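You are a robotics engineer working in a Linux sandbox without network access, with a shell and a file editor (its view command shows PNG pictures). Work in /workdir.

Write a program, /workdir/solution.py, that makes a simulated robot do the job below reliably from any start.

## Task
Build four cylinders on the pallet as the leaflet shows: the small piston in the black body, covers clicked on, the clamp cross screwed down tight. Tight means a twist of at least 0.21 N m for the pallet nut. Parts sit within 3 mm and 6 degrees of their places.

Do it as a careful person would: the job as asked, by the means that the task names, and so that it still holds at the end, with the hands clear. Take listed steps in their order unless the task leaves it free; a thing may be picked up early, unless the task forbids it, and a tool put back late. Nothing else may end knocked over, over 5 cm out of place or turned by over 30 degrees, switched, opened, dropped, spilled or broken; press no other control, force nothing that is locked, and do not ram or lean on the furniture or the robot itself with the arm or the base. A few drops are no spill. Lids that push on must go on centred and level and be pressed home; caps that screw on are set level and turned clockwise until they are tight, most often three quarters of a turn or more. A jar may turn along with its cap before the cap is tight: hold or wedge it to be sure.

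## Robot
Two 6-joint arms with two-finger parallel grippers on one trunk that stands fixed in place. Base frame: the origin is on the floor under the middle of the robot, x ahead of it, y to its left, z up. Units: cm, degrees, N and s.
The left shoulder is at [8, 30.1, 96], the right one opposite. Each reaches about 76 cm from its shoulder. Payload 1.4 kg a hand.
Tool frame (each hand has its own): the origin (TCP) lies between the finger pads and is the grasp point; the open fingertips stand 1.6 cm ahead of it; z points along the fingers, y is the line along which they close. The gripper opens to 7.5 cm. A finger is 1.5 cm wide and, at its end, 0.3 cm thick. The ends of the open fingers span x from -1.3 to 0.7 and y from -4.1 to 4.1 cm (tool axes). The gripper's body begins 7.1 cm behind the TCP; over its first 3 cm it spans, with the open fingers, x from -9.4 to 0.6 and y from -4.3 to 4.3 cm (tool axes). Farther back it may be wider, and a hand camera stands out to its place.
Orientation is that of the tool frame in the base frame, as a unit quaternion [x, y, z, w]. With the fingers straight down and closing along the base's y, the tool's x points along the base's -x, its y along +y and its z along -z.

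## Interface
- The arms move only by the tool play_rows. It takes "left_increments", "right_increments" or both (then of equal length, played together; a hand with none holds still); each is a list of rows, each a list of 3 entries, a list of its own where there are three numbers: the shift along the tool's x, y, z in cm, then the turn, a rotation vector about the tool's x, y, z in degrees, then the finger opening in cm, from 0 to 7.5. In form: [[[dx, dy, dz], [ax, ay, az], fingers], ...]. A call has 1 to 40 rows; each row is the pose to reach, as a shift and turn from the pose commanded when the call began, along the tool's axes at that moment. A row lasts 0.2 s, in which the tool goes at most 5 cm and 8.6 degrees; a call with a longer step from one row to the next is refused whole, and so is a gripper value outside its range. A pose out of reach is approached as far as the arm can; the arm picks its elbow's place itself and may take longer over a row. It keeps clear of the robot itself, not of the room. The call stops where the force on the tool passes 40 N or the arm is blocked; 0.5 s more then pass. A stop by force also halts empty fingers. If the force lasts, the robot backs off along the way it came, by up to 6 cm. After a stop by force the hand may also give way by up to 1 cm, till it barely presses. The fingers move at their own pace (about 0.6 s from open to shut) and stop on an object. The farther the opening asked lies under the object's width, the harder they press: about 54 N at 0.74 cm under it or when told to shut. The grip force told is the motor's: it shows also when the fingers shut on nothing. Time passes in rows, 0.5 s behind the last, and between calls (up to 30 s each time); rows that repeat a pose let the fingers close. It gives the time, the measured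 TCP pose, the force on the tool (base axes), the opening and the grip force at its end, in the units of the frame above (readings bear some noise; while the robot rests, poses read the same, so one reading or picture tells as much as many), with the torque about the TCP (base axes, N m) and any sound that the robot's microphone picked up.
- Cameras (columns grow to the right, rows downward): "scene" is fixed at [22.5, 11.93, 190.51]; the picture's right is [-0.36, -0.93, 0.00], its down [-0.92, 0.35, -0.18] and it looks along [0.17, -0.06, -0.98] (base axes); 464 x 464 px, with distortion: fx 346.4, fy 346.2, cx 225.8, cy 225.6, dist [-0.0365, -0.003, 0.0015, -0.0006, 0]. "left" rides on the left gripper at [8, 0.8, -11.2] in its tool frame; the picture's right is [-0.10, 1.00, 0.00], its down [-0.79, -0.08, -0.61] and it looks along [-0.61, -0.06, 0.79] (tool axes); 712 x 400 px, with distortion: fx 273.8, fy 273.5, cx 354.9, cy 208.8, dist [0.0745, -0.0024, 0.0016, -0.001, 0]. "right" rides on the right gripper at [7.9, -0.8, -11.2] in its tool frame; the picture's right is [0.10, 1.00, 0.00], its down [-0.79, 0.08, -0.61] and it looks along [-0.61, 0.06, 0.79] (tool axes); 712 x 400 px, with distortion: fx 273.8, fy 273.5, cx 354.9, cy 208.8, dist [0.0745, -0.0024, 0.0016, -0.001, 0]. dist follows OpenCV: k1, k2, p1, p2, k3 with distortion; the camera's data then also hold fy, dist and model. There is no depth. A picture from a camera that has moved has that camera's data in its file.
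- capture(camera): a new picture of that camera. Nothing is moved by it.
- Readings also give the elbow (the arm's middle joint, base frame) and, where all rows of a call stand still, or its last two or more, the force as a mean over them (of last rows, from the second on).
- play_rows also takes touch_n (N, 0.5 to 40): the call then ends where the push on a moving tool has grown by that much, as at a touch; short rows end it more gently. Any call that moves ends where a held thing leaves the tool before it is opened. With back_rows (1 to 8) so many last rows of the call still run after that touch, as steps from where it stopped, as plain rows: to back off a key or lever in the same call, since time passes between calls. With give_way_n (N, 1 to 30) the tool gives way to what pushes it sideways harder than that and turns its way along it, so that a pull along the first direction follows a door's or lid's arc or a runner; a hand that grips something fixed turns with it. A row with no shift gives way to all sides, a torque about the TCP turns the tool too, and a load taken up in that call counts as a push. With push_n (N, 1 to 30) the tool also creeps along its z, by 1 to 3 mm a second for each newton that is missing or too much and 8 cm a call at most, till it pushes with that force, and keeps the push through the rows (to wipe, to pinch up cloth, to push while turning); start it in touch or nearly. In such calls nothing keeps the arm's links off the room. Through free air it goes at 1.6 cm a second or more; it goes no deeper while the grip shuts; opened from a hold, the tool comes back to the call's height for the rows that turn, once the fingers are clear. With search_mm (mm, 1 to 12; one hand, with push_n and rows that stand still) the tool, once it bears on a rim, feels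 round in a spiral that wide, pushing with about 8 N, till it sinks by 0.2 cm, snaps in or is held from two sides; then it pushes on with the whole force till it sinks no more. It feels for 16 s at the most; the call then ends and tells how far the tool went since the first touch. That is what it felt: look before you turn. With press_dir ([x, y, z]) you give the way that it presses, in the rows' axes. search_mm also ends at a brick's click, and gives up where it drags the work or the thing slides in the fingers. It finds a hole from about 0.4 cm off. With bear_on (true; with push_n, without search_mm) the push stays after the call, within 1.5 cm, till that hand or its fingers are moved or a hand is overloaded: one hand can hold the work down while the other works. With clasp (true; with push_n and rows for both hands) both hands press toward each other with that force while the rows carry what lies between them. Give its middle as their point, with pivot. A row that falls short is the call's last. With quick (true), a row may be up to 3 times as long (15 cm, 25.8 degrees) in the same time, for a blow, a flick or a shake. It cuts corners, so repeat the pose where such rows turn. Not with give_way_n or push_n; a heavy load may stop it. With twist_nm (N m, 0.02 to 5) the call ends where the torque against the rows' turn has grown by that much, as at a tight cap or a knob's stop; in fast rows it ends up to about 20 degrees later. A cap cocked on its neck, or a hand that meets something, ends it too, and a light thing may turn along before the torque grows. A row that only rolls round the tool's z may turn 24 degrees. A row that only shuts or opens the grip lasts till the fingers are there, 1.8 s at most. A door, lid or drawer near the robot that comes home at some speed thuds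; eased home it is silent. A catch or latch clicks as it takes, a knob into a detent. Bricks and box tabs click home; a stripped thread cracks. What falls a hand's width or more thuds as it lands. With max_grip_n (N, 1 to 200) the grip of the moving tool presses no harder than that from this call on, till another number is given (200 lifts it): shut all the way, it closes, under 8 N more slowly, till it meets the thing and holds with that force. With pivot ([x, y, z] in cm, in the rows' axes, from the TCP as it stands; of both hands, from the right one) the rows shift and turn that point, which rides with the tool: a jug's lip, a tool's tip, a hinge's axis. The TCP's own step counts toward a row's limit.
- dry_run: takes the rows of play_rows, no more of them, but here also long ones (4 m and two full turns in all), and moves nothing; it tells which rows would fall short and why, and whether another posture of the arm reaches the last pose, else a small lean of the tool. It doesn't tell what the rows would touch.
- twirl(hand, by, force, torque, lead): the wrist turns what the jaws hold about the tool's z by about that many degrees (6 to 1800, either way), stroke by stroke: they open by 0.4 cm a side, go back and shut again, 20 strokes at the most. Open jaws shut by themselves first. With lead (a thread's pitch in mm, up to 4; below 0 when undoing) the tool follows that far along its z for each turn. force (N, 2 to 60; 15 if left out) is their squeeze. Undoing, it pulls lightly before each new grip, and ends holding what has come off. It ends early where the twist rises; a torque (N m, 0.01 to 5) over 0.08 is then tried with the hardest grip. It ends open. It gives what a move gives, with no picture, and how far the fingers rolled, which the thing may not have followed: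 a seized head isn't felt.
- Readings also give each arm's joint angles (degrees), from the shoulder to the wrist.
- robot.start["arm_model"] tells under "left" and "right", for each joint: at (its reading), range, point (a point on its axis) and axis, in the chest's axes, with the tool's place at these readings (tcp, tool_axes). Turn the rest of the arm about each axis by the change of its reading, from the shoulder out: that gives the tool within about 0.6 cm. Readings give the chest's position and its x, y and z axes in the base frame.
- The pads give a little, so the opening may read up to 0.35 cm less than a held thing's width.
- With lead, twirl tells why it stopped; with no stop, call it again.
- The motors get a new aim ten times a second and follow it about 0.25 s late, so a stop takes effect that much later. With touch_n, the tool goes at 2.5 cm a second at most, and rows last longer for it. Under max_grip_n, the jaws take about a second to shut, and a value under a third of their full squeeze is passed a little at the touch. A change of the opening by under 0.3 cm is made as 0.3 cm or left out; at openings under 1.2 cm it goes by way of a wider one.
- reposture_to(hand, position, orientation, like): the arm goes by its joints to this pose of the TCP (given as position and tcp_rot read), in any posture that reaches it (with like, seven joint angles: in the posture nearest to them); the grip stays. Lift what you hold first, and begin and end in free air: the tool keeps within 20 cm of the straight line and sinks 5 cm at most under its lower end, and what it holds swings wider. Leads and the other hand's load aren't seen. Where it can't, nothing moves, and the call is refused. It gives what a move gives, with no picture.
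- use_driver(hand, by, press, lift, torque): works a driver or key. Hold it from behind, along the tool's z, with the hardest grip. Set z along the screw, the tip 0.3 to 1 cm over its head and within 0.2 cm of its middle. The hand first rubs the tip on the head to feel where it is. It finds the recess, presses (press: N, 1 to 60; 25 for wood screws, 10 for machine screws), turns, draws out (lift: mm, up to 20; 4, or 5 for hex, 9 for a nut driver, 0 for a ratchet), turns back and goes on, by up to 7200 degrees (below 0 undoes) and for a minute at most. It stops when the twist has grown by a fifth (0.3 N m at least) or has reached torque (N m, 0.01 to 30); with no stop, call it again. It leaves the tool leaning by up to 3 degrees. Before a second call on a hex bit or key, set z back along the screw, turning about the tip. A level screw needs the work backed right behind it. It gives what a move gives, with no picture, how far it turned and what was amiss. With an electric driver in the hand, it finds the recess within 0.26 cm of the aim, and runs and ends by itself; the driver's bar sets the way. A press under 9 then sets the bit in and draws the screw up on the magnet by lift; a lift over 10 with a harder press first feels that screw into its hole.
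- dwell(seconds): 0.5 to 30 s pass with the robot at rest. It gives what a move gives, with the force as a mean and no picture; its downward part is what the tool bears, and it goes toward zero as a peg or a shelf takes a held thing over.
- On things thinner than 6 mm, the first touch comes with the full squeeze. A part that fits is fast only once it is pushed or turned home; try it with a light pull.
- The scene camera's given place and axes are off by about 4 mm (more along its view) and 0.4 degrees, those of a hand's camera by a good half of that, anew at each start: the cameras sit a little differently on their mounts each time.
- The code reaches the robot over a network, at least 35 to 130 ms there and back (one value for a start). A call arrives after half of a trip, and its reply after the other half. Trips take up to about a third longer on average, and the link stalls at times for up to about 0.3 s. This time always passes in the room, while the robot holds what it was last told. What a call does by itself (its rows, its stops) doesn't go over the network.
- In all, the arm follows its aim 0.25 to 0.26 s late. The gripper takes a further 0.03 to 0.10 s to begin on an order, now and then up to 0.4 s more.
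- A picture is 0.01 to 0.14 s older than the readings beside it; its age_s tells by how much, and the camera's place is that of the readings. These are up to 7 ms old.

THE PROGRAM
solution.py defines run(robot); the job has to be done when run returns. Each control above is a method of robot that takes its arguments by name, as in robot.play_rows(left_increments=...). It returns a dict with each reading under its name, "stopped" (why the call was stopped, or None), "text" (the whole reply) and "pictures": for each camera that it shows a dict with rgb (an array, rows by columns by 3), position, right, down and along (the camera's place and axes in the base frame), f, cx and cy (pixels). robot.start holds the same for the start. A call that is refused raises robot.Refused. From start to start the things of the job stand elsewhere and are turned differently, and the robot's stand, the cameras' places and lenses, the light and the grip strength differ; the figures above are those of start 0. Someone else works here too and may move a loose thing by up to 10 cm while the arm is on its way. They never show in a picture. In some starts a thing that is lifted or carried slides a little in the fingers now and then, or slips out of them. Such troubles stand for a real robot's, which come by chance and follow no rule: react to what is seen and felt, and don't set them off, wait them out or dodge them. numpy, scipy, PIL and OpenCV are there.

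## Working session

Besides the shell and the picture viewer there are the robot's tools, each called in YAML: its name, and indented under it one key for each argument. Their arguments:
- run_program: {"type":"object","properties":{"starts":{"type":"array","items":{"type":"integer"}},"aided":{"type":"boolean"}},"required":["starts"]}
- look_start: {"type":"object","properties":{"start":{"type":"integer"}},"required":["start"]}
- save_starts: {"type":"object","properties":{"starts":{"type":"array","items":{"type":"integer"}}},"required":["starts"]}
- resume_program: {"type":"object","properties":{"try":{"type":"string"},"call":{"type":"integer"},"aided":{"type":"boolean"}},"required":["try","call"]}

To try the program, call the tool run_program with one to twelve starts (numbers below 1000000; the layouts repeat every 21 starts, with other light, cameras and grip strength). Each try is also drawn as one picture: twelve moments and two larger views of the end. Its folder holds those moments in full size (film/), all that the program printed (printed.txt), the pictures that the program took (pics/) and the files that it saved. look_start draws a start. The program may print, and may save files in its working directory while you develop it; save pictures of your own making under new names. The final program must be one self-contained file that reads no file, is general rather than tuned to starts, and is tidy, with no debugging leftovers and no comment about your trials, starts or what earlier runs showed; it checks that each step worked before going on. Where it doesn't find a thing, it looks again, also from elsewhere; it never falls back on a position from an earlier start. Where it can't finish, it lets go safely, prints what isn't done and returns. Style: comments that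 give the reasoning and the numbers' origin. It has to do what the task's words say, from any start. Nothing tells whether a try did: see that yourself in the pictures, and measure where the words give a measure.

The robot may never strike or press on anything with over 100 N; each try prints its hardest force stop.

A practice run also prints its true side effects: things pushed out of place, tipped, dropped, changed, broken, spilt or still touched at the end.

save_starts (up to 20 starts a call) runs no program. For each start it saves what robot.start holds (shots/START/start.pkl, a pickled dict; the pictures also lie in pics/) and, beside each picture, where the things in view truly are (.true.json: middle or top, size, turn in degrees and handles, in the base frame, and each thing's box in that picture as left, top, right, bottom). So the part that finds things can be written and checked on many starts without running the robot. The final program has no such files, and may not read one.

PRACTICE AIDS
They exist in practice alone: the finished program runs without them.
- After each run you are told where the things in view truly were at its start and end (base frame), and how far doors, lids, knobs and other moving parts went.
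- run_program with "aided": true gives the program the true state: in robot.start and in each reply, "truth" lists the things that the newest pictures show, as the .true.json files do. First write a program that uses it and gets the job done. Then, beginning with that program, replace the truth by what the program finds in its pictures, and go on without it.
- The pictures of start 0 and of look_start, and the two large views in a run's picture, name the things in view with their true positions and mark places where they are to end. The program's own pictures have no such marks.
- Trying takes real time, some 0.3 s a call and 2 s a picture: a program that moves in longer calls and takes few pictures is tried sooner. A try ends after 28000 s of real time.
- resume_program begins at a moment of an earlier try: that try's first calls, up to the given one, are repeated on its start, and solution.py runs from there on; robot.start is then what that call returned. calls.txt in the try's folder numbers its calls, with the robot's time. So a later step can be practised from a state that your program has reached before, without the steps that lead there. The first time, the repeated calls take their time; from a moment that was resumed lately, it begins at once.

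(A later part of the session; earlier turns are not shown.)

```bash
cd /workdir; cat src/s20_shape.py src/s30_parts.py src/s40_fit.py
```

```text
# ---------------------------------------------------------------- solids

(VOID, WOOD, PLATE, WHITE, RED, BLACK, SILVER, BLUE, ORANGE, YELLOW, BRASS, STEEL, HOLE, COIL, FINGER) = range(15)
# Colours (R, G, B) as the hand cameras show them where the bench top is WOOD.
COLOUR = np.array([(90, 90, 95), (158, 128, 88), (62, 66, 74), (168, 165, 158), (135, 28, 38), (36, 35, 37),
                   (130, 128, 128), (45, 85, 150), (195, 70, 42), (175, 135, 30), (135, 90, 30), (120, 112, 108),
                   (45, 42, 40), (115, 108, 102), (42, 41, 40)], np.float32)


class Shape:
    """A solid made of turned profiles and convex blocks, in its own frame."""

    def __init__(self):
        self.lathes, self.blocks, self.lines = [], [], []

    def lathe(self, stuff, profile, at=(0.0, 0.0)):
        self.lathes.append((stuff, np.array(profile, float), np.array([at[0], at[1], 0.0])))
        return self

    def block(self, stuff, corners):
        self.blocks.append((stuff, np.unique(ConvexHull(corners).equations.round(6), axis=0)))
        return self

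    def slab(self, stuff, outline, low, high):
        for z in (low, high):
            ring = np.c_[outline, np.full(len(outline), z)]
            self.lines += [(a, b) for a, b in zip(ring, np.roll(ring, 1, 0)) if norm(a - b) > 1]
        return self.block(stuff, [(x, y, z) for x, y in outline for z in (low, high)])

    def edges(self, eye, gap):
        """Points along all rims and outlines as seen from eye, gap radians apart: place, direction, edge number."""
        found, lines = [], [(a, b, 1000 + i) for i, (a, b) in enumerate(self.lines)]
        for i, (_, profile, at) in enumerate(self.lathes):
            d = eye - at
            step = gap * norm(d - UP * profile[:, 1].mean())
            for j, (r, z) in enumerate(profile):
                if r > 0 and (j == 0 or (r, z) != tuple(profile[0])):
                    n = int(np.clip(2 * np.pi * r / step, 8, 90))
                    a = (np.arange(n) + 0.5) * 2 * np.pi / n
                    c, s = np.cos(a), np.sin(a)
                    found.append((np.c_[r * c, r * s, 0 * a + z] + at, np.c_[-s, c, 0 * a], np.full(n, 40 * i + j)))
            for j, ((r, z0), (r1, z1)) in enumerate(zip(profile[:-1], profile[1:])):
                if 0 < r == r1 < norm(d[:2]) and z1 - z0 > 0.25:
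                    for side in (-1, 1):
                        a = np.arctan2(d[1], d[0]) + side * np.arccos(r / norm(d[:2]))
                        foot = at + (r + 0.002) * np.array([np.cos(a), np.sin(a), 0])
                        lines.append((foot + UP * z0, foot + UP * z1, 40 * i + 20 + j))
        for a, b, number in lines:
            n = int(np.clip(norm(b - a) / (gap * norm(eye - (a + b) / 2)), 1, 70))
            share = (np.arange(n)[:, None] + 1) / (n + 1)
            found.append((a + share * (b - a), np.tile(unit(b - a), (n, 1)), np.full(n, number)))
        return [np.concatenate(column) for column in zip(*found)]

    def hit(self, eye, rays):
        """First hit of each ray: its distance (in ray lengths), the stuff and the surface's normal."""
        best = np.full(len(rays), np.inf)
        stuffs, normals = np.zeros(len(rays), int), np.zeros((len(rays), 3))

        def keep(index, t, stuff, normal):
            nearer = t < best[index]
            index = index[nearer]
            best[index], stuffs[index], normals[index] = t[nearer], stuff, normal[nearer]

        square = (rays ** 2).sum(1)
        with np.errstate(all="ignore"):
            for stuff, profile, at in self.lathes:
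                o = eye - at
                low, high = profile[:, 1].min(), profile[:, 1].max()
                c = o - UP * (low + high) / 2
                index = np.flatnonzero(c @ c - (rays @ c) ** 2 / square
                                       < profile[:, 0].max() ** 2 + (high - low) ** 2 / 4 + 1e-3)
                if not len(index):
                    continue
                d = rays[index]
                (r0, z0), (r1, z1) = profile[:-1].T, profile[1:].T
                flat = z0 == z1
                slope = np.where(flat, 0, (r1 - r0) / (z1 - z0))
                a, b, dz = r0 + slope * (o[2] - z0), slope * d[:, 2:], d[:, 2:]
                dd, od = (d[:, :2] ** 2).sum(1)[:, None], (d[:, :2] @ o[:2])[:, None]
                qa, qb = dd - b * b, od - a * b
                root = np.sqrt(qb * qb - qa * (o[:2] @ o[:2] - a * a))
                t = np.full(root.shape, np.inf)
                for sign in (-1, 1):
                    s = (-qb + sign * root) / qa
                    z = o[2] + s * dz
                    t = np.where((s > 0) & (s < t) & ((z - z0) * (z - z1) <= 0), s, t)
                s = (z0 - o[2]) / dz
                rr = o[:2] @ o[:2] + 2 * s * od + s * s * dd
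                t = np.where(flat, np.where((s > 0) & ((rr - r0 * r0) * (rr - r1 * r1) <= 0), s, np.inf), t)
                j = t.argmin(1)
                t = t[np.arange(len(t)), j]
                out = unit(o[:2] + d[:, :2] * np.where(np.isfinite(t), t, 0)[:, None])
                keep(index, t, stuff, unit(np.c_[out * (z1 - z0)[j, None], (r0 - r1)[j]]))
            for stuff, planes in self.blocks:
                along = rays @ planes[:, :3].T
                t = -(planes[:, :3] @ eye + planes[:, 3]) / along
                entry = np.where(along < 0, t, -np.inf)
                j = entry.argmax(1)
                enter = entry.max(1)
                index = np.flatnonzero((enter > 0) & (enter <= np.where(along >= 0, t, np.inf).min(1)))
                keep(index, enter[index], stuff, planes[j[index], :3])
        return best, stuffs, normals


def cast(things, rays):
    """First hit of camera rays on things, each a (shape, pose in the camera's frame): depth, stuff, normal, which."""
    depth, stuff = np.full(len(rays), 1e4), np.zeros(len(rays), int)
    normal, which = np.zeros((len(rays), 3)), np.full(len(rays), -1)
    for i, (shape, at) in enumerate(things):
        axes = at[:3, :3]
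        t, s, n = shape.hit(-at[:3, 3] @ axes, rays @ axes)
        nearer = t < depth
        depth[nearer], stuff[nearer], normal[nearer], which[nearer] = t[nearer], s[nearer], n[nearer] @ axes.T, i
    return depth, stuff, normal, which


def rounded(half_x, half_y, radius):
    return np.array([(sx * (half_x - radius) + radius * np.cos(a), sy * (half_y - radius) + radius * np.sin(a))
                     for k, (sx, sy) in enumerate(((1, 1), (-1, 1), (-1, -1), (1, -1)))
                     for a in np.radians(90 * k + np.array([0, 45, 90]))])


# ---------------------------------------------------------------- the parts
# Sizes are measured from hand-camera pictures.  Each part's frame has its origin in the middle of its underside.

TABLE_Z = 74.0
BASE_TOP = 1.0
DECK = 0.8
BODY_TOP = 3.18
BORE_FLOOR = 0.4
HEAD_TOP = 0.72
PLUG = 0.52
COVER_TOP = 1.39
HUB_TOP = 2.2
POST_TOP = 8.1
PINS = ((6.6, 0.0), (-6.6, 0.0))
# The pallet's x points to its large hole.  The leaflet wants each body in the ring of its own colour.
NESTS = (((3.4, 3.4), BLACK), ((3.4, -3.4), RED), ((-3.4, -3.4), SILVER), ((-3.4, 3.4), RED))
# The lowest edge of a standing part shows this far above the surface that it stands on.
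FOOT = 0.03


class Kind:
    """One sort of part.

    columns: upright cylinders (x, y, radius, top) that contain it.
    grip: its width between the fingers, the height of the lowest finger corner over its underside, the squeeze.
    period: the turn that leaves it looking the same; 0 for a round part.
    """

    def __init__(self, name, count, shape, columns, grip=(0, 0, 0), period=0):
        self.name, self.count, self.shape, self.period = name, count, shape, period
        self.columns = np.array(columns, float)
        self.width, self.finger_height, self.squeeze = grip
        self.radius = (norm(self.columns[:, :2], axis=1) + self.columns[:, 2]).max()
        self.height = self.columns[:, 3].max()
        self.probes, self.around = [], None

    def shows(self, around, *probes):
        """What tells it in a picture: points of bare wood round it, and groups of points with their colour."""
        self.around, self.probes = np.array(around, float), [(colour, np.array(at, float)) for colour, at in probes]
        return self


def plate_columns(half_x, half_y, top):
    """A rectangle, filled with columns that stand out of it by 0.3 cm at most."""
    return [(x, y, 1.3, top) for x in np.linspace(1 - half_x, half_x - 1, int(half_x) + 2)
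            for y in np.linspace(1 - half_y, half_y - 1, int(half_y) + 2)]


def frame_points(half_x, half_y, z):
    return [(x * half_x, y * half_y, z) for x in (-1, -0.5, 0, 0.5, 1) for y in (-1, -0.4, 0.4, 1) if 1 in (abs(x), abs(y))]


def near_side(radius):
    """Bench points round the foot of a round part, on the side of the camera (its +x)."""
    return ring(radius, 0, 9, -100, 100)


def make_base():
    shape = Shape().slab(PLATE, rounded(10.0, 7.2, 0.2), FOOT, BASE_TOP)
    for at, r in zip(PINS, (0.595, 0.395)):
        shape.lathe(STEEL, [(r, BASE_TOP), (r, 2.22), (r - 0.16, 2.51), (0, 2.51)], at)
    for x in (-9.2, 9.2):
        for y in (-6.4, 6.4):
            shape.lathe(STEEL, [(0.38, 1.21), (0, 1.21)], (x, y))
    columns = plate_columns(10.0, 7.2, 1.2) + [(x, y, 0.6, 2.5) for x, y in PINS]
    return Kind("base plate", 1, shape, columns, period=360).shows(
        frame_points(12.2, 9.2, 0), ("dark grey", frame_points(8.2, 5.6, 1) + frame_points(4, 3, 1)))


def make_pallet():
    shape = Shape().slab(WHITE, rounded(7.91, 6.2, 0.5), FOOT, DECK)
    for at, stuff in NESTS:
        shape.lathe(stuff, [(2.45, DECK), (2.45, 1.56), (2.18, 1.56), (2.06, 1.44), (2.06, DECK)], at)
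    for at, r in zip(PINS, (0.645, 0.445)):
        shape.lathe(HOLE, [(r, DECK + 0.005), (0, DECK + 0.005)], at)
    shape.lathe(SILVER, [(0.8, DECK), (0.8, 4.95), (0.4, 4.95), (0.4, 7.8), (0.295, POST_TOP), (0, POST_TOP)])
    columns = (plate_columns(7.9, 6.2, DECK) + [(x, y, 2.45, 1.56) for (x, y), _ in NESTS]
               + [(0, 0, 0.8, 4.95), (0, 0, 0.4, POST_TOP)])
    return Kind("pallet", 1, shape, columns, (1.6, 2.2, 200), 360).shows(
        frame_points(9.2, 7.5, 0), ("white", [(x, y, DECK) for (x, y), _ in NESTS] + [(0, 4.5, DECK), (0, -4.5, DECK)]),
        ("not wood", frame_points(7.0, 5.3, DECK)))


def make_body(name, count, stuff, colour):
    bore = 0.995 if stuff == BLACK else 1.295
    shape = Shape().lathe(stuff, [(0, FOOT), (1.98, FOOT), (1.98, BODY_TOP), (1.61, BODY_TOP), (1.61, 2.72),
                                  (bore + 0.19, 2.72), (bore, 2.53), (bore, BORE_FLOOR), (0, BORE_FLOOR)])
    # A polished wall mirrors the wood, so the silver body is told by its top alone.
    wall = ring(1.6, 0.5, 0 if stuff == SILVER else 6, -80, 80)
    return Kind(name, count, shape, [(0, 0, 2.0, 3.2)], (4.0, 1.1, 200)).shows(
        near_side(2.7), (colour, np.r_[ring(1.7, BODY_TOP, 10), ring(0.8, BODY_TOP, 3), wall]),
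        ("not " + colour, np.r_[ring(2.7, BODY_TOP, 2, 90), ring(2.7, 2.0, 2, 90)]))


def make_piston(name, count, head, radius, rod, *probes):
    shape = Shape().lathe(head, [(0, FOOT), (radius, FOOT), (radius, HEAD_TOP), (0, HEAD_TOP)])
    shape.lathe(rod, [(0.495, HEAD_TOP), (0.495, 4.46), (0.365, 4.6), (0, 4.6)])
    columns = [(0, 0, radius, HEAD_TOP), (0, 0, 0.5, 4.6)]
    return Kind(name, count, shape, columns, (1.0, 3.15, 200)).shows(near_side(radius + 0.6), *probes)


def make_cross():
    shape = Shape().lathe(ORANGE, [(0.46, FOOT), (1.29, FOOT), (1.29, HUB_TOP), (0.46, HUB_TOP), (0.46, FOOT)])
    columns, spots, gaps = [(0, 0, 1.3, HUB_TOP)], [], []
    for (x, y), _ in NESTS:
        shape.lathe(ORANGE, [(0.735, FOOT), (1.29, FOOT), (1.29, 0.6), (0.735, 0.6), (0.735, FOOT)], (x, y))
        out, across = unit(np.array([x, y])), unit(np.array([-y, x]))
        arm = [out * a + across * b for a, b in ((1, -0.585), (3.9, -0.585), (3.9, 0.585), (1, 0.585))]
        shape.slab(ORANGE, np.array(arm), FOOT, 0.6)
        columns += [(x, y, 1.3, 0.6)] + [(*(out * a), 0.7, 0.6) for a in (1.6, 2.4, 3.2)]
        spots += [(*(out * a + across * b), 0.4) for a, b in ((2.0, 0), (3.4, 0), (4.8, 1.0), (4.8, -1.0), (5.8, 0))]
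        gaps += [(*(out * 6.9), 0), (*(out + across) * 2.9, 0)]
    return Kind("clamp cross", 1, shape, columns, (2.6, 0.8, 200), 90).shows(gaps, ("orange", spots))


BASE, PALLET, CROSS = make_base(), make_pallet(), make_cross()
BODIES = {RED: make_body("red body", 2, RED, "red"), BLACK: make_body("black body", 1, BLACK, "black"),
          SILVER: make_body("silver body", 1, SILVER, "grey")}
LARGE_PISTON = make_piston("large piston", 3, BLACK, 1.245, STEEL, ("black", ring(0.9, 0.6, 9, -130, 130)),
                           ("not black", ring(1.6, 2.6, 2, 90)))
SMALL_PISTON = make_piston("small piston", 1, BRASS, 0.94, BRASS,
                           ("brass", np.r_[ring(0.6, 0.5, 4, -100, 100), np.outer((1.5, 2.2, 2.9, 3.6, 4.2), UP)]),
                           ("not brass", np.r_[ring(1.1, 2.8, 2, 90), ring(1.1, 3.6, 2, 90)]))
SPRING = Kind("spring", 4, Shape().lathe(COIL, [(0, FOOT), (0.8, FOOT), (0.8, 1.48), (0, 1.48)]),
              [(0, 0, 0.8, 1.6)], (1.6, 0.35, 200)).shows(
    np.r_[near_side(1.35), ring(1.35, 1.2, 2, 90), [(-1.4, 0, 1.6)]],
    ("not wood", np.r_[ring(0.6, 0.35, 4, -90, 90), ring(0.6, 0.8, 4, 45), ring(0.6, 1.3, 6)]))
COVER = Kind("cover", 4, Shape().lathe(BLUE, [(0.535, FOOT), (1.53, FOOT), (1.53, PLUG), (1.975, PLUG), (1.975, COVER_TOP),
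                                              (0.535, COVER_TOP), (0.535, FOOT)]),
             [(0, 0, 2.0, 1.4)], (4.0, 0.62, 200)).shows(near_side(2.6), ("blue", np.r_[ring(1.65, 1.3, 10), ring(1.0, 1.4, 4)]))
NUT = Kind("nut", 1, Shape().lathe(YELLOW, [(0.43, FOOT), (0.98, FOOT), (0.98, 0.35), (0.745, 0.35), (0.745, 1.45), (1.57, 1.45),
                                            (1.57, 2.6), (0.43, 2.6), (0.43, FOOT)]),
           [(0, 0, 1.6, 2.6)], (3.2, 1.0, 200)).shows(near_side(2.1), ("yellow", np.r_[ring(1.25, 2.5, 10), ring(1.3, 1.7, 3, -60, 60)]))
# Large and plain things come first, so that their pieces aren't taken for small ones.
KINDS = [BASE, PALLET, CROSS, COVER, *BODIES.values(), NUT, LARGE_PISTON, SMALL_PISTON, SPRING]
TABLE = Shape().block(WOOD, [(x, y, z) for x in (-200, 200) for y in (-200, 200) for z in (-3, 0)])


# ---------------------------------------------------------------- fitting solids to a picture


class Picture:
    """One camera picture, with its lens, and its colours scaled so that the bench top is WOOD."""

    def __init__(self, data, gain=None):
        self.focal, self.middle = np.array([data["f"], data["fy"]]), np.array([data["cx"], data["cy"]])
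        self.lens = np.array(data["dist"], float)
        axes = np.array([data["right"], data["down"], data["along"]], float).T
        self.read = pose(data["position"], Rotation.from_matrix(axes).as_matrix())
        self.raw = data["rgb"]
        self.height, self.width = self.raw.shape[:2]
        # The wood is by far the largest thing of its hue: red over green over blue, by moderate steps.
        r, g, b = (cv2.blur(self.raw, (3, 3))[::3, ::3].reshape(-1, 3) + 1.0).T
        wood = (r > 1.05 * g) & (r < 1.6 * g) & (g > 1.15 * b) & (g < 2.1 * b) & (r > 50)
        if wood.mean() > (0.02 if gain is None else 0.12):
            gain = COLOUR[WOOD] / [np.median(r[wood]), np.median(g[wood]), np.median(b[wood])]
        self.gain = np.ones(3, np.float32) if gain is None else np.float32(gain)
        # A lens blurs light, not grey levels.  Only in light (about their square) does a blurred edge stay in place.
        self.light = cv2.GaussianBlur((self.raw * self.gain) ** 2, (0, 0), 0.6)
        self.rgb = np.sqrt(self.light)

    def project(self, points):
        x, y = np.moveaxis(points[..., :2] / np.maximum(points[..., 2:], 1e-3), -1, 0)
        k1, k2, p1, p2, _ = self.lens
        rr = x * x + y * y
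        # Far outside the picture the lens polynomial folds back, so it is held at its value for r^2 = 4.
        held = np.minimum(rr, 4.0)
        k = 1 + k1 * held + k2 * held * held
        near = rr < 4.0
        bent = np.stack([x * k + near * (2 * p1 * x * y + p2 * (rr + 2 * x * x)),
                         y * k + near * (p1 * (rr + 2 * y * y) + 2 * p2 * x * y)], -1)
        return bent * self.focal + self.middle

    def rays(self, pixels):
        pixels = np.asarray(pixels, float).reshape(-1, 2)
        rays = np.c_[(pixels - self.middle) / self.focal, np.ones(len(pixels))]
        for _ in range(5):
            rays[:, :2] += 0.85 * (pixels - self.project(rays)) / self.focal
        return rays

    def inside(self, pixels, margin=2):
        return ((pixels >= margin) & (pixels <= [self.width - 1 - margin, self.height - 1 - margin])).all(-1)

    def sample(self, image, pixels):
        flat = pixels.reshape(len(pixels), -1, 2).astype(np.float32)
        found = cv2.remap(image, flat[..., 0], flat[..., 1], cv2.INTER_CUBIC, borderMode=cv2.BORDER_REPLICATE)
        return found.reshape(pixels.shape[:-1] + image.shape[2:])

    def pull(self, points, normals):
        """How many pixels points move along their normals in the picture, per cm along the camera's axes."""
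        here = self.project(points)
        return np.stack([((self.project(points + 1e-3 * e) - here) * normals).sum(1) for e in np.eye(3)], 1) * 1e3


def pixel_slopes(points, pull, frame):
    """The same for shifts and turns (degrees) of the points along and about the axes of frame."""
    return np.c_[pull @ frame[:3, :3], np.radians(np.cross(points - frame[:3, 3], pull) @ frame[:3, :3])]


def peaks(strength, steps):
    """Local maxima along each row, placed between the samples by a parabola: (places, heights), 0 high elsewhere."""
    before, at, after = strength[:, :-2], strength[:, 1:-1], strength[:, 2:]
    peak = (at >= before) & (at > after) & (before > 0) & (after > 0)
    return steps[1:-1] + (steps[1] - steps[0]) / 2 * (after - before) / np.maximum(2 * at - before - after, 1e-6) * peak, at * peak


class Edges:
    """The edges that the first `count` of things should show in a picture; poses are in the camera's frame."""

    def __init__(self, picture, things, count, gap=3.0, outline_only=False):
        self.picture = picture
        columns = []
        for i, (shape, at) in enumerate(things[:count]):
            points, along, number = shape.edges(-at[:3, 3] @ at[:3, :3], gap / picture.focal[0])
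            columns.append((points, carry(at, points), along @ at[:3, :3].T, number, np.full(len(points), i)))
        own, points, along, number, owner = [np.concatenate(column) for column in zip(*columns)]
        pixels = picture.project(points)
        way = picture.project(points + 0.01 * along) - pixels
        normal = unit(np.c_[-way[:, 1], way[:, 0]])
        index = np.flatnonzero(picture.inside(pixels, 3) & (points[:, 2] > 2))
        depth = cast(things, points[index] / points[index, 2:])[0]
        index = index[depth > points[index, 2] - 0.03]
        # What lies just to either side tells whether there is an edge at all, and between which colours.  A crease
        # within one colour is weak, and of use only where no change of colour lies within two pixels.
        sides = picture.rays(np.concatenate([pixels[index] + k * normal[index] for k in (-0.25, 0.25, -2, 2)]))
        depth, stuff, facing, which = [np.array(np.split(column, 4)) for column in cast(things, sides)]
        change = stuff[0] != stuff[1]
        crease = ((facing[2] * facing[3]).sum(1) < 0.5) | (abs(depth[0] - depth[1]) > 0.8)
        crease &= ((facing[0] * facing[1]).sum(1) < 0.85) | (abs(depth[0] - depth[1]) > 0.8)
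        keep = change | (crease & (stuff[2:] == stuff[0]).all(0) & (not outline_only))
        keep &= ~((stuff == FINGER) & (depth < points[index, 2] + 1.0)).any(0)
        stuff = stuff[:2]
        index, self.stuff, self.change = index[keep], stuff[:, keep], change[keep]
        self.own, self.points, self.number, self.owner = own[index], points[index], number[index], owner[index]
        self.pixels, self.normal = pixels[index], normal[index]
        step = COLOUR[self.stuff[1]] - COLOUR[self.stuff[0]]
        # Close under a part the white pallet lies in such deep shadow that it is the darker of the two.
        shaded = np.diff(COLOUR[self.stuff] * np.where(self.stuff == WHITE, 0.33, 1)[..., None], axis=0)[0]
        self.ways = unit(np.stack([step, np.where(norm(shaded, axis=1, keepdims=True) > 60, shaded, step)], 1))
        # Bare metal mirrors its surroundings, and like colours differ by shading only: such edges have no known sign.
        metal = np.isin(self.stuff, (STEEL, COIL, SILVER)).any(0)
        self.signed = (norm(step, axis=1) > np.where(metal, 110, 35)) & (self.stuff != VOID).all(0)
        self.weight = np.where(self.signed, 1.0, np.where(self.change, 0.6, 0.3))

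    def strength(self, slope):
        """How well colour slopes (edge, place, colour) agree with each edge."""
        size = norm(slope, axis=-1)
        along = (slope @ self.ways.transpose(0, 2, 1)).max(-1)
        return np.where(self.signed[:, None], size * np.clip(along / (size + 1e-6) / 0.7, 0, 1), size)

    def best_shift(self, reach):
        """The shift in the picture, up to reach pixels, that lays most of the edges on edges of the right kind."""
        step = 1 if reach <= 8 else 2
        rgb = cv2.GaussianBlur(self.picture.rgb, (0, 0), 0.6 * step)
        slopes = [cv2.Sobel(rgb, -1, dx, 1 - dx, scale=1 / 8) for dx in (1, 0)]
        span = np.arange(-(reach // step), reach // step + 1) * step
        shifts = np.stack(np.meshgrid(span, span), -1).reshape(-1, 2)
        shifts = shifts[norm(shifts, axis=1) <= reach]
        some = self.pick(np.flatnonzero(self.change)[::max(1, self.change.sum() // 250)])
        u, v = np.moveaxis(np.rint(some.pixels).astype(int)[:, None] + shifts, -1, 0)
        u, v = u.clip(0, self.picture.width - 1), v.clip(0, self.picture.height - 1)
        across = slopes[0][v, u] * some.normal[:, :1, None] + slopes[1][v, u] * some.normal[:, 1:, None]
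        along = slopes[1][v, u] * some.normal[:, :1, None] - slopes[0][v, u] * some.normal[:, 1:, None]
        s = np.maximum(some.strength(across) - 0.7 * norm(along, axis=-1), 0)
        score = some.weight @ (s / (s + 8.0)) * (1 - 0.15 * (norm(shifts, axis=1) / reach) ** 2)
        return shifts[score.argmax()].astype(float)

    def pick(self, index):
        out = copy.copy(self)
        for name, value in vars(self).items():
            if name != "picture":
                setattr(out, name, value[:, index] if name == "stuff" else value[index])
        return out

    def candidates(self, reach, shift):
        """Along each edge's normal: places (pixels from the edge) where the colour changes fastest, and how fast,
        in grey levels per pixel."""
        steps = np.arange(-reach - 1, reach + 1.01, 0.5)
        along = self.normal[:, ::-1] * [1, -1]
        line = (self.pixels + shift)[:, None] + steps[:, None] * self.normal[:, None]
        light = sum(self.picture.sample(self.picture.light, line + k * along[:, None]) for k in (-1.2, 0, 1.2)).clip(1) / 3
        slope = (light[:, 2:] - light[:, :-2]) / (2 * np.sqrt(light.mean(1, keepdims=True)))
        place, strength = peaks(self.strength(slope) * self.picture.inside(line[:, 1:-1], 1), steps[1:-1])
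        return place + (self.normal @ shift)[:, None], strength


class Fit:
    """Moves things (in the camera's frame) till their edges lie on the picture's.

    The unknowns are steps of six numbers: one of the whole room against the camera, then one of each thing in its
    own frame; `doubt` is their covariance.  `room` moves with the things and `hand` with the camera; these two only
    hide things or give them a background.
    """

    def __init__(self, picture, things, doubt, room=(), hand=(), reaches=(4, 2), search=0):
        count = len(things)
        prior = inv(doubt)
        self.state, self.doubt = np.zeros(len(prior)), doubt
        self.poses, motion = [at for _, at in things], np.eye(4)
        self.shares, self.counts, self.edges = np.zeros(count), np.zeros(count), None
        for stage, reach in enumerate(reaches):
            scene = [(shape, at) for (shape, _), at in zip(things, self.poses)]
            scene += [(shape, motion @ at) for shape, at in room] + list(hand)
            edges = Edges(picture, scene, count, gap=4.0 if reach > 4 else 3.0, outline_only=reach > 4)
            if edges.change.sum() < 6:
                return
            shift = edges.best_shift(search) if search and stage == 0 else np.zeros(2)
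            place, strength = edges.candidates(reach, shift)
            # Grain makes slopes of 2 or 3 grey levels; of two edges near each other the stronger is liked better.
            firm, liking = strength ** 2 / (strength ** 2 + 5.0 ** 2), strength / (strength + 15.0)
            rows, offset = np.arange(len(place)), edges.normal @ shift
            points, here = edges.points, np.zeros(len(place))
            for width in np.geomspace(0.7 * reach, max(0.5, 0.2 * reach), 5):
                j = (liking * np.exp(-0.5 * ((place - offset[:, None]) / (1.5 * width)) ** 2)).argmax(1)
                aim = place[rows, j]
                weight = edges.weight * firm[rows, j] / (1 + ((aim - offset) / width) ** 2) ** 2
                pull = picture.pull(points, edges.normal)
                slopes = np.zeros((len(points), len(prior)))
                slopes[:, :6] = pixel_slopes(points, pull, motion)
                for i, at in enumerate(self.poses):
                    own = edges.owner == i
                    slopes[own, 6 + 6 * i:12 + 6 * i] = pixel_slopes(points[own], pull[own], at)
                information = slopes.T @ (slopes * weight[:, None]) + prior
                self.state += np.linalg.solve(information, slopes.T @ (weight * (aim - here)) - prior @ self.state)
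                motion = step_pose(self.state[:6])
                self.poses = [motion @ at @ step_pose(self.state[6 + 6 * i:12 + 6 * i]) for i, (_, at) in enumerate(things)]
                stack = np.array(self.poses)[edges.owner]
                points = np.einsum("kij,kj->ki", stack[:, :3, :3], edges.own) + stack[:, :3, 3]
                offset = here = ((picture.project(points) - edges.pixels) * edges.normal).sum(1)
        self.edges, self.doubt = edges, inv(information)
        # An edge counts as found where a clear change of colour lies within a pixel of it.
        self.found = (abs(aim - here) < 1.0) & (strength[rows, j] > 4.0)
        worth = edges.weight * np.where(edges.change, 1.0, 0.5)
        self.counts = np.bincount(edges.owner, worth, count)
        self.shares = np.bincount(edges.owner, worth * self.found, count) / np.maximum(self.counts, 1e-6)
```

```bash
cd /workdir; cat src/s45_hand.py src/s50_kin.py src/s55_find.py src/s65_room.py
```

```text
# ---------------------------------------------------------------- the hand
# Tool frame.  One finger at opening 0, level by level: z, its far edge's x, its inner and its outer face's y.

FINGER_LEVELS = ((1.4, -0.45, 0.0, 0.25), (-1.5, -2.7, 0.0, 0.7), (-5.2, -6.1, 0.2, 2.3), (-7.2, -9.0, 0.2, 2.7))
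FINGER_NEAR = 0.72
# Its outline as the hand's camera sees it: down the outer edge, along the tip and up the inner face's far edge.
FINGER_OUTLINE = np.array([(0.75, 2.13, -4.88), (0.75, 1.29, -2.88), (0.75, 0.68, -1.42), (0.75, 0.22, 1.14), (0.77, 0.0, 1.34),
                           (-0.3, -0.06, 1.25), (-1.82, -0.04, -0.38), (-3.33, 0.07, -2.08), (-4.78, 0.16, -3.68)])


def make_finger(side):
    """A finger's solid, 0.06 cm too large so that it masks safely."""
    shape = Shape()
    for pair in zip(FINGER_LEVELS[:-1], FINGER_LEVELS[1:]):
        shape.block(FINGER, [(x, side * y, z) for z, far, inner, outer in pair
                             for x in (FINGER_NEAR + 0.1, far) for y in (inner - 0.06, outer + 0.1)])
    return shape.block(FINGER, [(x, side * y, z) for x in (1.0, -9.0) for y in (-4.6, 2.9) for z in (-5.9, -7.6)])


FINGERS = {side: make_finger(side) for side in (1, -1)}
PALM = Shape().block(FINGER, [(x, y, z) for x in (-9.4, 1.2) for y in (-4.6, 4.6) for z in (-13.0, -6.6)])


def hand_solids(tool, opening):
    return [(PALM, tool)] + [(FINGERS[side], tool @ pose((0, side * opening / 2, 0))) for side in (1, -1)]


def fit_mount(pictures, mount, opening):
    """Where the camera truly sits in the tool frame, from the open fingers' outline in its pictures.

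    The given place is off by about 0.25 cm and 0.25 degrees.  The fingers stay put in the pictures while all else
    moves, so the brightest value of each pixel shows them dark on a light ground.
    """
    picture = pictures[0]
    light = np.max([p.light.mean(2) for p in pictures], 0)
    share = (np.arange(8)[:, None] + 0.5) / 8
    pieces = [(a + share * (b - a), np.tile(unit(b - a), (8, 1))) for a, b in zip(FINGER_OUTLINE[:-1], FINGER_OUTLINE[1:])
              if norm(b - a) > 0.5]
    own, along = [np.concatenate(column) for column in zip(*pieces)]
    side = np.repeat([1.0, -1.0], len(own))[:, None]
    own, along = [np.r_[v, v * [1, -1, 1]] for v in (own + [0, opening / 2, 0], along)]
    prior, state = np.diag(1 / np.repeat([0.25, 0.25], 3) ** 2), np.zeros(6)
    for reach in (16, 12, 8, 5, 3, 2, 2):
        tool = inv(mount) @ step_pose(state)
        points = carry(tool, own)
        pixels = picture.project(points)
        way = picture.project(carry(tool, own + 0.01 * along)) - pixels
        outward = unit(np.c_[-way[:, 1], way[:, 0]]) * side
        steps = np.arange(-reach - 1, reach + 1.01, 0.5)
        line = picture.sample(light, pixels[:, None] + steps[:, None] * outward[:, None])
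        place, strength = peaks((line[:, 2:] - line[:, :-2]).clip(0), steps[1:-1])
        j = (np.arange(len(place)), strength.argmax(1))
        weight = 4.0 * (strength[j] > 500) / (1 + (place[j] / (0.4 * reach)) ** 2)
        slopes = pixel_slopes(points, picture.pull(points, outward), tool)
        state += np.linalg.solve(slopes.T @ (slopes * weight[:, None]) + prior, slopes.T @ (weight * place[j]) - prior @ state)
    return inv(step_pose(state)) @ mount, float(np.mean((abs(place[j]) < 1) & (weight > 0)))


# ---------------------------------------------------------------- the arms' geometry
# Lengths are those of robot.start["arm_model"].  side is +1 for the left arm and -1 for the right one.

UPPER_ARM, FOREARM, FOREARM_BEND, WRIST_LINK = 26.4, 25.225, 13.76, 7.4
SHOULDER_OUT = 2.0
WRIST_TO_TCP = np.array([4.4, 0.0, 16.63])


def root_of(side):
    return np.array([6.0, 30.0 * side, 96.0])


def orient(yaw, tilt):
    """Tool axes with the fingers closing on a level line, tipped up from straight down by tilt, toward yaw."""
    return turn([0, 0, yaw]) @ turn([0, -tilt, 0]) @ np.diag([-1.0, 1.0, -1.0])


def joint_frames(side, q):
    """The frame behind each joint; the joints turn about their z, y, y, y, x and z."""
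    links = (pose(root_of(side), turn([0, 0, -side * q[0]])), pose((SHOULDER_OUT, 0, 0), turn([0, q[1], 0])),
             pose((0, 0, UPPER_ARM), turn([0, q[2] - FOREARM_BEND, 0])), pose((0, 0, FOREARM), turn([0, q[3] + FOREARM_BEND, 0])),
             pose((0, 0, WRIST_LINK), turn([-side * (q[4] - 90), 0, 0])), pose((0, 0, 0), turn([0, 0, -side * q[5]])))
    return list(itertools.accumulate(links, np.matmul))


def tool_for(side, q):
    return joint_frames(side, q)[-1] @ pose(WRIST_TO_TCP)


def joints_for(side, at):
    """Joint angles for tool poses, and how far from the shoulder they put the wrist (cm)."""
    x, z = at[..., :3, 0], at[..., :3, 2]
    w = at[..., :3, 3] - at[..., :3, :3] @ WRIST_TO_TCP - root_of(side)
    ahead = unit(w * [1, 1, 0])
    across = np.cross(UP, ahead)
    pitch = np.arctan2((z * ahead).sum(-1), -z[..., 2])
    r = norm(w[..., :2], axis=-1) - SHOULDER_OUT - WRIST_LINK * np.sin(pitch)
    h = w[..., 2] + WRIST_LINK * np.cos(pitch)
    stretch = np.hypot(r, h)
    bend = np.arccos(np.clip((stretch ** 2 - UPPER_ARM ** 2 - FOREARM ** 2) / (2 * UPPER_ARM * FOREARM), -1, 1))
    shoulder = np.arctan2(r, h) - np.arctan2(FOREARM * np.sin(bend), UPPER_ARM + FOREARM * np.cos(bend))
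    unrolled = -(ahead * np.cos(pitch)[..., None] + UP * np.sin(pitch)[..., None])
    roll = np.arctan2((x * np.cross(z, unrolled)).sum(-1), (x * unrolled).sum(-1))
    q = np.degrees([-side * np.arctan2(w[..., 1], w[..., 0]), shoulder, bend, np.pi - pitch - shoulder - bend,
                    side * np.arcsin(np.clip((z * across).sum(-1), -1, 1)), -side * roll])
    return np.moveaxis(q, 0, -1) + [0, 0, FOREARM_BEND, -FOREARM_BEND, 90, 0], stretch


class Errors:
    """Why a hand isn't where it is read: offsets of the joints, the arm's root and the tool, and sag under weight.

    The last six numbers take up what is left over in one posture; they fade as the arm leaves it.
    """

    SPREAD = np.r_[[1.5, 1.5, 1.5, 3.5, 3.5, 3.5], [0.6] * 3, [0.6] * 3, [0.25] * 3, [0.4] * 3, [0.6] * 3, [0.07] * 3, [0.12] * 3]
    LOCAL = slice(21, 27)

    def __init__(self, side):
        self.side, self.values, self.posture = side, np.zeros(len(self.SPREAD)), np.zeros(6)

    def fading(self, q):
        return np.exp(-norm(q - self.posture) / 25.0)

    def parts(self, q, values):
        """The joints' offsets, and the poses in front of and behind the arm."""
        frames = joint_frames(self.side, q)
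        # The shoulder, the elbow and the wrist sag by the level distance to the hand; 40 cm gives the stated number.
        levers = [(frames[5][:3, 3] + 8 * frames[5][:3, 2] - f[:3, 3]) @ frames[0][:3, 0] / 40 for f in frames[1:4]]
        root = pose(root_of(self.side))
        return (values[:6] + np.r_[0, values[18:21] * levers, 0, 0], root @ step_pose(values[6:12]) @ inv(root),
                step_pose(values[12:18] + values[self.LOCAL] * self.fading(q)))

    def true(self, read, values=None):
        q = joints_for(self.side, read)[0]
        offsets, front, back = self.parts(q, self.values if values is None else values)
        return front @ tool_for(self.side, q + offsets) @ inv(tool_for(self.side, q)) @ read @ back

    def read(self, true):
        """The reading at which the tool is truly at this pose, or None beyond the arm's length."""
        q = joints_for(self.side, true)[0]
        for _ in range(3):
            offsets, front, back = self.parts(q, self.values)
            q, stretch = joints_for(self.side, inv(front) @ true @ inv(back))
            q = q - offsets
        return tool_for(self.side, q) if stretch < UPPER_ARM + FOREARM else None


# ---------------------------------------------------------------- finding parts in a picture


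def colour_maps(picture):
    """For each colour name, the pixels that may be of it.  Ratios between the channels hardly change in a shadow."""
    r, g, b = np.moveaxis(cv2.GaussianBlur(picture.rgb, (0, 0), 0.5) + 4, -1, 0)
    warm, yellow, bright = np.log(r / g), np.log(g / b), (r + g + b) / 386
    wood = (abs(warm - 0.205) < 0.1) & (abs(yellow - 0.36) < 0.13) & (bright > 0.45) & (bright < 1.45)
    plain = (abs(warm - 0.03) < 0.17) & (abs(yellow) < 0.24)
    red = (warm > 0.6) & (yellow < 0.2)
    black = (bright < 0.56) & (yellow < 0.33) & (warm > -0.25)
    brass = (yellow > 0.52) & (warm > 0.18) & (warm < 0.7)
    maps = {"wood": wood, "white": plain & (bright > 0.85), "grey": plain & (bright > 0.3),
            "dark grey": (abs(warm + 0.04) < 0.2) & (abs(yellow + 0.06) < 0.25) & (bright > 0.25) & (bright < 1.15),
            "red": red, "orange": (warm > 0.55) & (yellow > 0.1), "blue": (warm < -0.22) & (yellow < -0.25),
            "yellow": (yellow > 0.7) & (warm < 0.5), "black": black, "brass": brass}
    maps.update({"not " + name: ~pixels for name, pixels in maps.items()})
    maps["not wood"] &= ~brass & (warm > -0.2)
    return maps


class Search:
    """Tries each kind of part at all places of the bench top that one picture shows."""

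    def __init__(self, picture, eye, solids):
        self.picture, self.eye, self.to_camera = picture, eye, inv(eye)
        self.maps = colour_maps(picture)
        # How far away the known things and the fingers are, at every third pixel.
        u, v = np.meshgrid(np.arange(1, picture.width + 1, 3), np.arange(1, picture.height + 1, 3))
        self.rays = picture.rays(np.c_[u.ravel(), v.ravel()])
        self.known = np.full(u.shape, 1e4, np.float32)
        self.explain(solids)

    def explain(self, solids):
        depth = cast(solids, self.rays)[0].reshape(self.known.shape).astype(np.float32)
        self.known = np.minimum(self.known, cv2.erode(depth, np.ones((3, 3))))

    def test(self, places, points, colour):
        """For points of a part at each place (x, y, yaw): how many can be seen, and how many of those have the colour."""
        c, s = np.cos(places[:, 2:]), np.sin(places[:, 2:])
        spots = np.stack([places[:, :1] + c * points[:, 0] - s * points[:, 1], places[:, 1:2] + s * points[:, 0] + c * points[:, 1],
                          TABLE_Z + points[:, 2] + 0 * c], -1)
        spots = carry(self.to_camera, spots)
        pixels = self.picture.project(spots)
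        seen = self.picture.inside(pixels, 1) & (spots[..., 2] > 3)
        u, v = np.moveaxis(np.rint(pixels * seen[..., None]).astype(int), -1, 0)
        seen &= self.known[v // 3, u // 3] > spots[..., 2] + 1.5
        return seen.sum(1), (seen & self.maps[colour][v, u]).sum(1)

    def places(self, kind, middle, reach):
        """Likely poses of the kind within reach of middle, the best first, with their scores."""
        gap = np.clip(0.25 * kind.radius, 0.22, 0.5 if kind is CROSS else 0.9)
        x, y = [a.ravel() for a in np.meshgrid(*[np.arange(m - reach, m + reach, gap) for m in middle])]
        # Beyond 50 cm a spring is under 9 pixels wide, and within 18 degrees of level all things hide each other.
        away = np.hypot(x - self.eye[0, 3], y - self.eye[1, 3])
        near = (away < min(50 if kind.radius < 2.1 else 60, 3.1 * (self.eye[2, 3] - TABLE_Z))) & (np.hypot(x - middle[0], y - middle[1]) < reach)
        places = np.c_[x, y, np.arctan2(self.eye[1, 3] - y, self.eye[0, 3] - x)][near]
        colour, points = kind.probes[0]
        if kind.period:
            hub = np.r_[ring(0.9, 1.0, 4)] if kind is CROSS else ring(4.0, 0.9, 8)
            seen, right = self.test(places, hub, colour)
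            places = places[(right >= 0.45 * seen) & (right >= 3)]
            yaws = np.radians(np.arange(0, min(kind.period, 180), 7.5))
            places = np.c_[np.repeat(places[:, :2], len(yaws), 0), np.tile(yaws, len(places))]
        else:
            places = places[self.test(places, points[[0, len(points) // 2]], colour)[1] > 0]
        score = np.ones(len(places))
        for colour, points in kind.probes + [("wood", kind.around)]:
            seen, right = self.test(places, points, colour)
            share = right / np.maximum(seen, 1)
            keep = (share >= (0.75 if colour == "wood" and not kind.period else 0.65)) & (seen >= 0.5 * len(points))
            places, score = places[keep], (score * share * (seen / len(points)) ** 0.2)[keep]
        found = []
        while len(places) and len(found) < kind.count + 2:
            best = places[score.argmax()]
            close = norm(places[:, :2] - best[:2], axis=1) < 1.5 * kind.radius
            # All places that do about as well surround the true one.
            top = close & (score > 0.93 * score.max())
            found.append((upright(*places[top, :2].mean(0), TABLE_Z, np.degrees(best[2])), score.max()))
            places, score = places[~close], score[~close]
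        return found

    def wood_at(self, spots):
        """Which of these places (x, y) show bare wood."""
        return self.test(np.c_[spots, np.zeros(len(spots))], np.zeros((1, 3)), "wood")[1] > 0


# ---------------------------------------------------------------- room for the hand

# The robot's beam, on which both arms stand: its front face and its top, with the room that dry_run asks for.
BEAM_X, BEAM_TOP = 17.4, 86.0
# The point of the pads that a part's axis runs through; for any tilt that axis leaves the pads by their lowest corner.
PAD = np.array([0.1, 0.0, 0.7])
FINGER_TIP = 1.4


def hand_points(opening, mount):
    """Points on the hand's skin (tool frame), each with the room that it needs under it."""
    points = []
    levels = np.array(FINGER_LEVELS)[::-1]
    for z in np.r_[np.arange(1.4, -2, -0.6), np.arange(-2.6, -7.3, -0.9)]:
        far, inner, outer = [np.interp(z, levels[:, 0], levels[:, k]) for k in (1, 2, 3)]
        for x in np.linspace(FINGER_NEAR, far, int((FINGER_NEAR - far) / 1.1) + 2):
            points += [(x, side * (opening / 2 + y), z, 0.02 + 0.1 * (1.4 - z)) for side in (1, -1) for y in (inner, outer + 0.1)]
    points += [(x, y, -6.2, 0.8) for x in (0.8, -3, -6, -9.4) for y in np.linspace(-4.4, 4.4, 9)]
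    points += [(x - 4.4, y, z, 1.0) for z in (-10, -14, -18) for x, y, _ in ring(5.0, 0, 10)]
    camera = mount[:3, 3]
    points += [(*(share * camera + (1 - share) * np.array([0, 0, -11.0])), 1.5) for share in np.linspace(0.1, 0.9, 6)]
    # The camera's housing lies behind its lens.
    housing = camera - 1.0 * mount[:3, 2]
    points += [(*(housing + 1.8 * unit(np.array(way, float))), 0.7) for way in itertools.product((-1, 0, 1), repeat=3) if any(way)]
    return np.array(points)


def load_points(kind, hold):
    """The same for the underside of a part in the fingers."""
    points = np.concatenate([ring(r, 0, 8) + [x, y, 0] for x, y, r, _ in kind.columns[::1 + len(kind.columns) // 40]])
    if kind is PALLET:
        points = np.r_[points[::4], frame_points(7.9, 6.2, 0)]
    return np.c_[carry(hold, points), np.zeros(len(points))]


def columns_of(thing):
    return np.c_[carry(thing.at, thing.kind.columns * [1, 1, 0, 1] @ np.eye(4)[:, [0, 1, 3]]), thing.kind.columns[:, 2]]


class Room:
    """For each height, the level distance from every place to the nearest thing that rises above it."""

    CELL, CORNER, SIZE = 0.2, np.array([0.0, -75.0]), (480, 780)

    def __init__(self, columns):
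        columns = np.array(columns)
        tops = np.ceil(columns[:, 2] * 5 - 0.3) / 5
        self.tops = np.r_[np.unique(tops), BEAM_TOP]
        free = np.ones(self.SIZE, np.uint8)
        free[:int(BEAM_X / self.CELL)] = 0
        self.distance = np.full((len(self.tops) + 1,) + self.SIZE, 30.0, np.float32)
        for k, top in list(enumerate(self.tops))[::-1]:
            for x, y, _, r in columns[tops == top]:
                middle = np.rint(([x, y] - self.CORNER) / self.CELL * 16).astype(int)[::-1]
                cv2.circle(free, tuple(middle.tolist()), int((r / self.CELL - 0.3) * 16), 0, -1, shift=4)
            self.distance[k] = cv2.distanceTransform(free, cv2.DIST_L2, 5) * self.CELL

    def clearance(self, poses, points, extra=0.0):
        """For each pose, the least level distance of the points to things that come within their room plus extra."""
        spots = np.einsum("...ij,pj->...pi", poses[..., :3, :3], points[:, :3]) + poses[..., None, :3, 3]
        height = spots[..., 2] - points[:, 3] - extra
        i, j = np.moveaxis(np.rint((spots[..., :2] - self.CORNER) / self.CELL).astype(int).clip(0, np.array(self.SIZE) - 1), -1, 0)
        return (self.distance[np.searchsorted(self.tops, height), i, j] * (height > TABLE_Z)).min(-1)
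```

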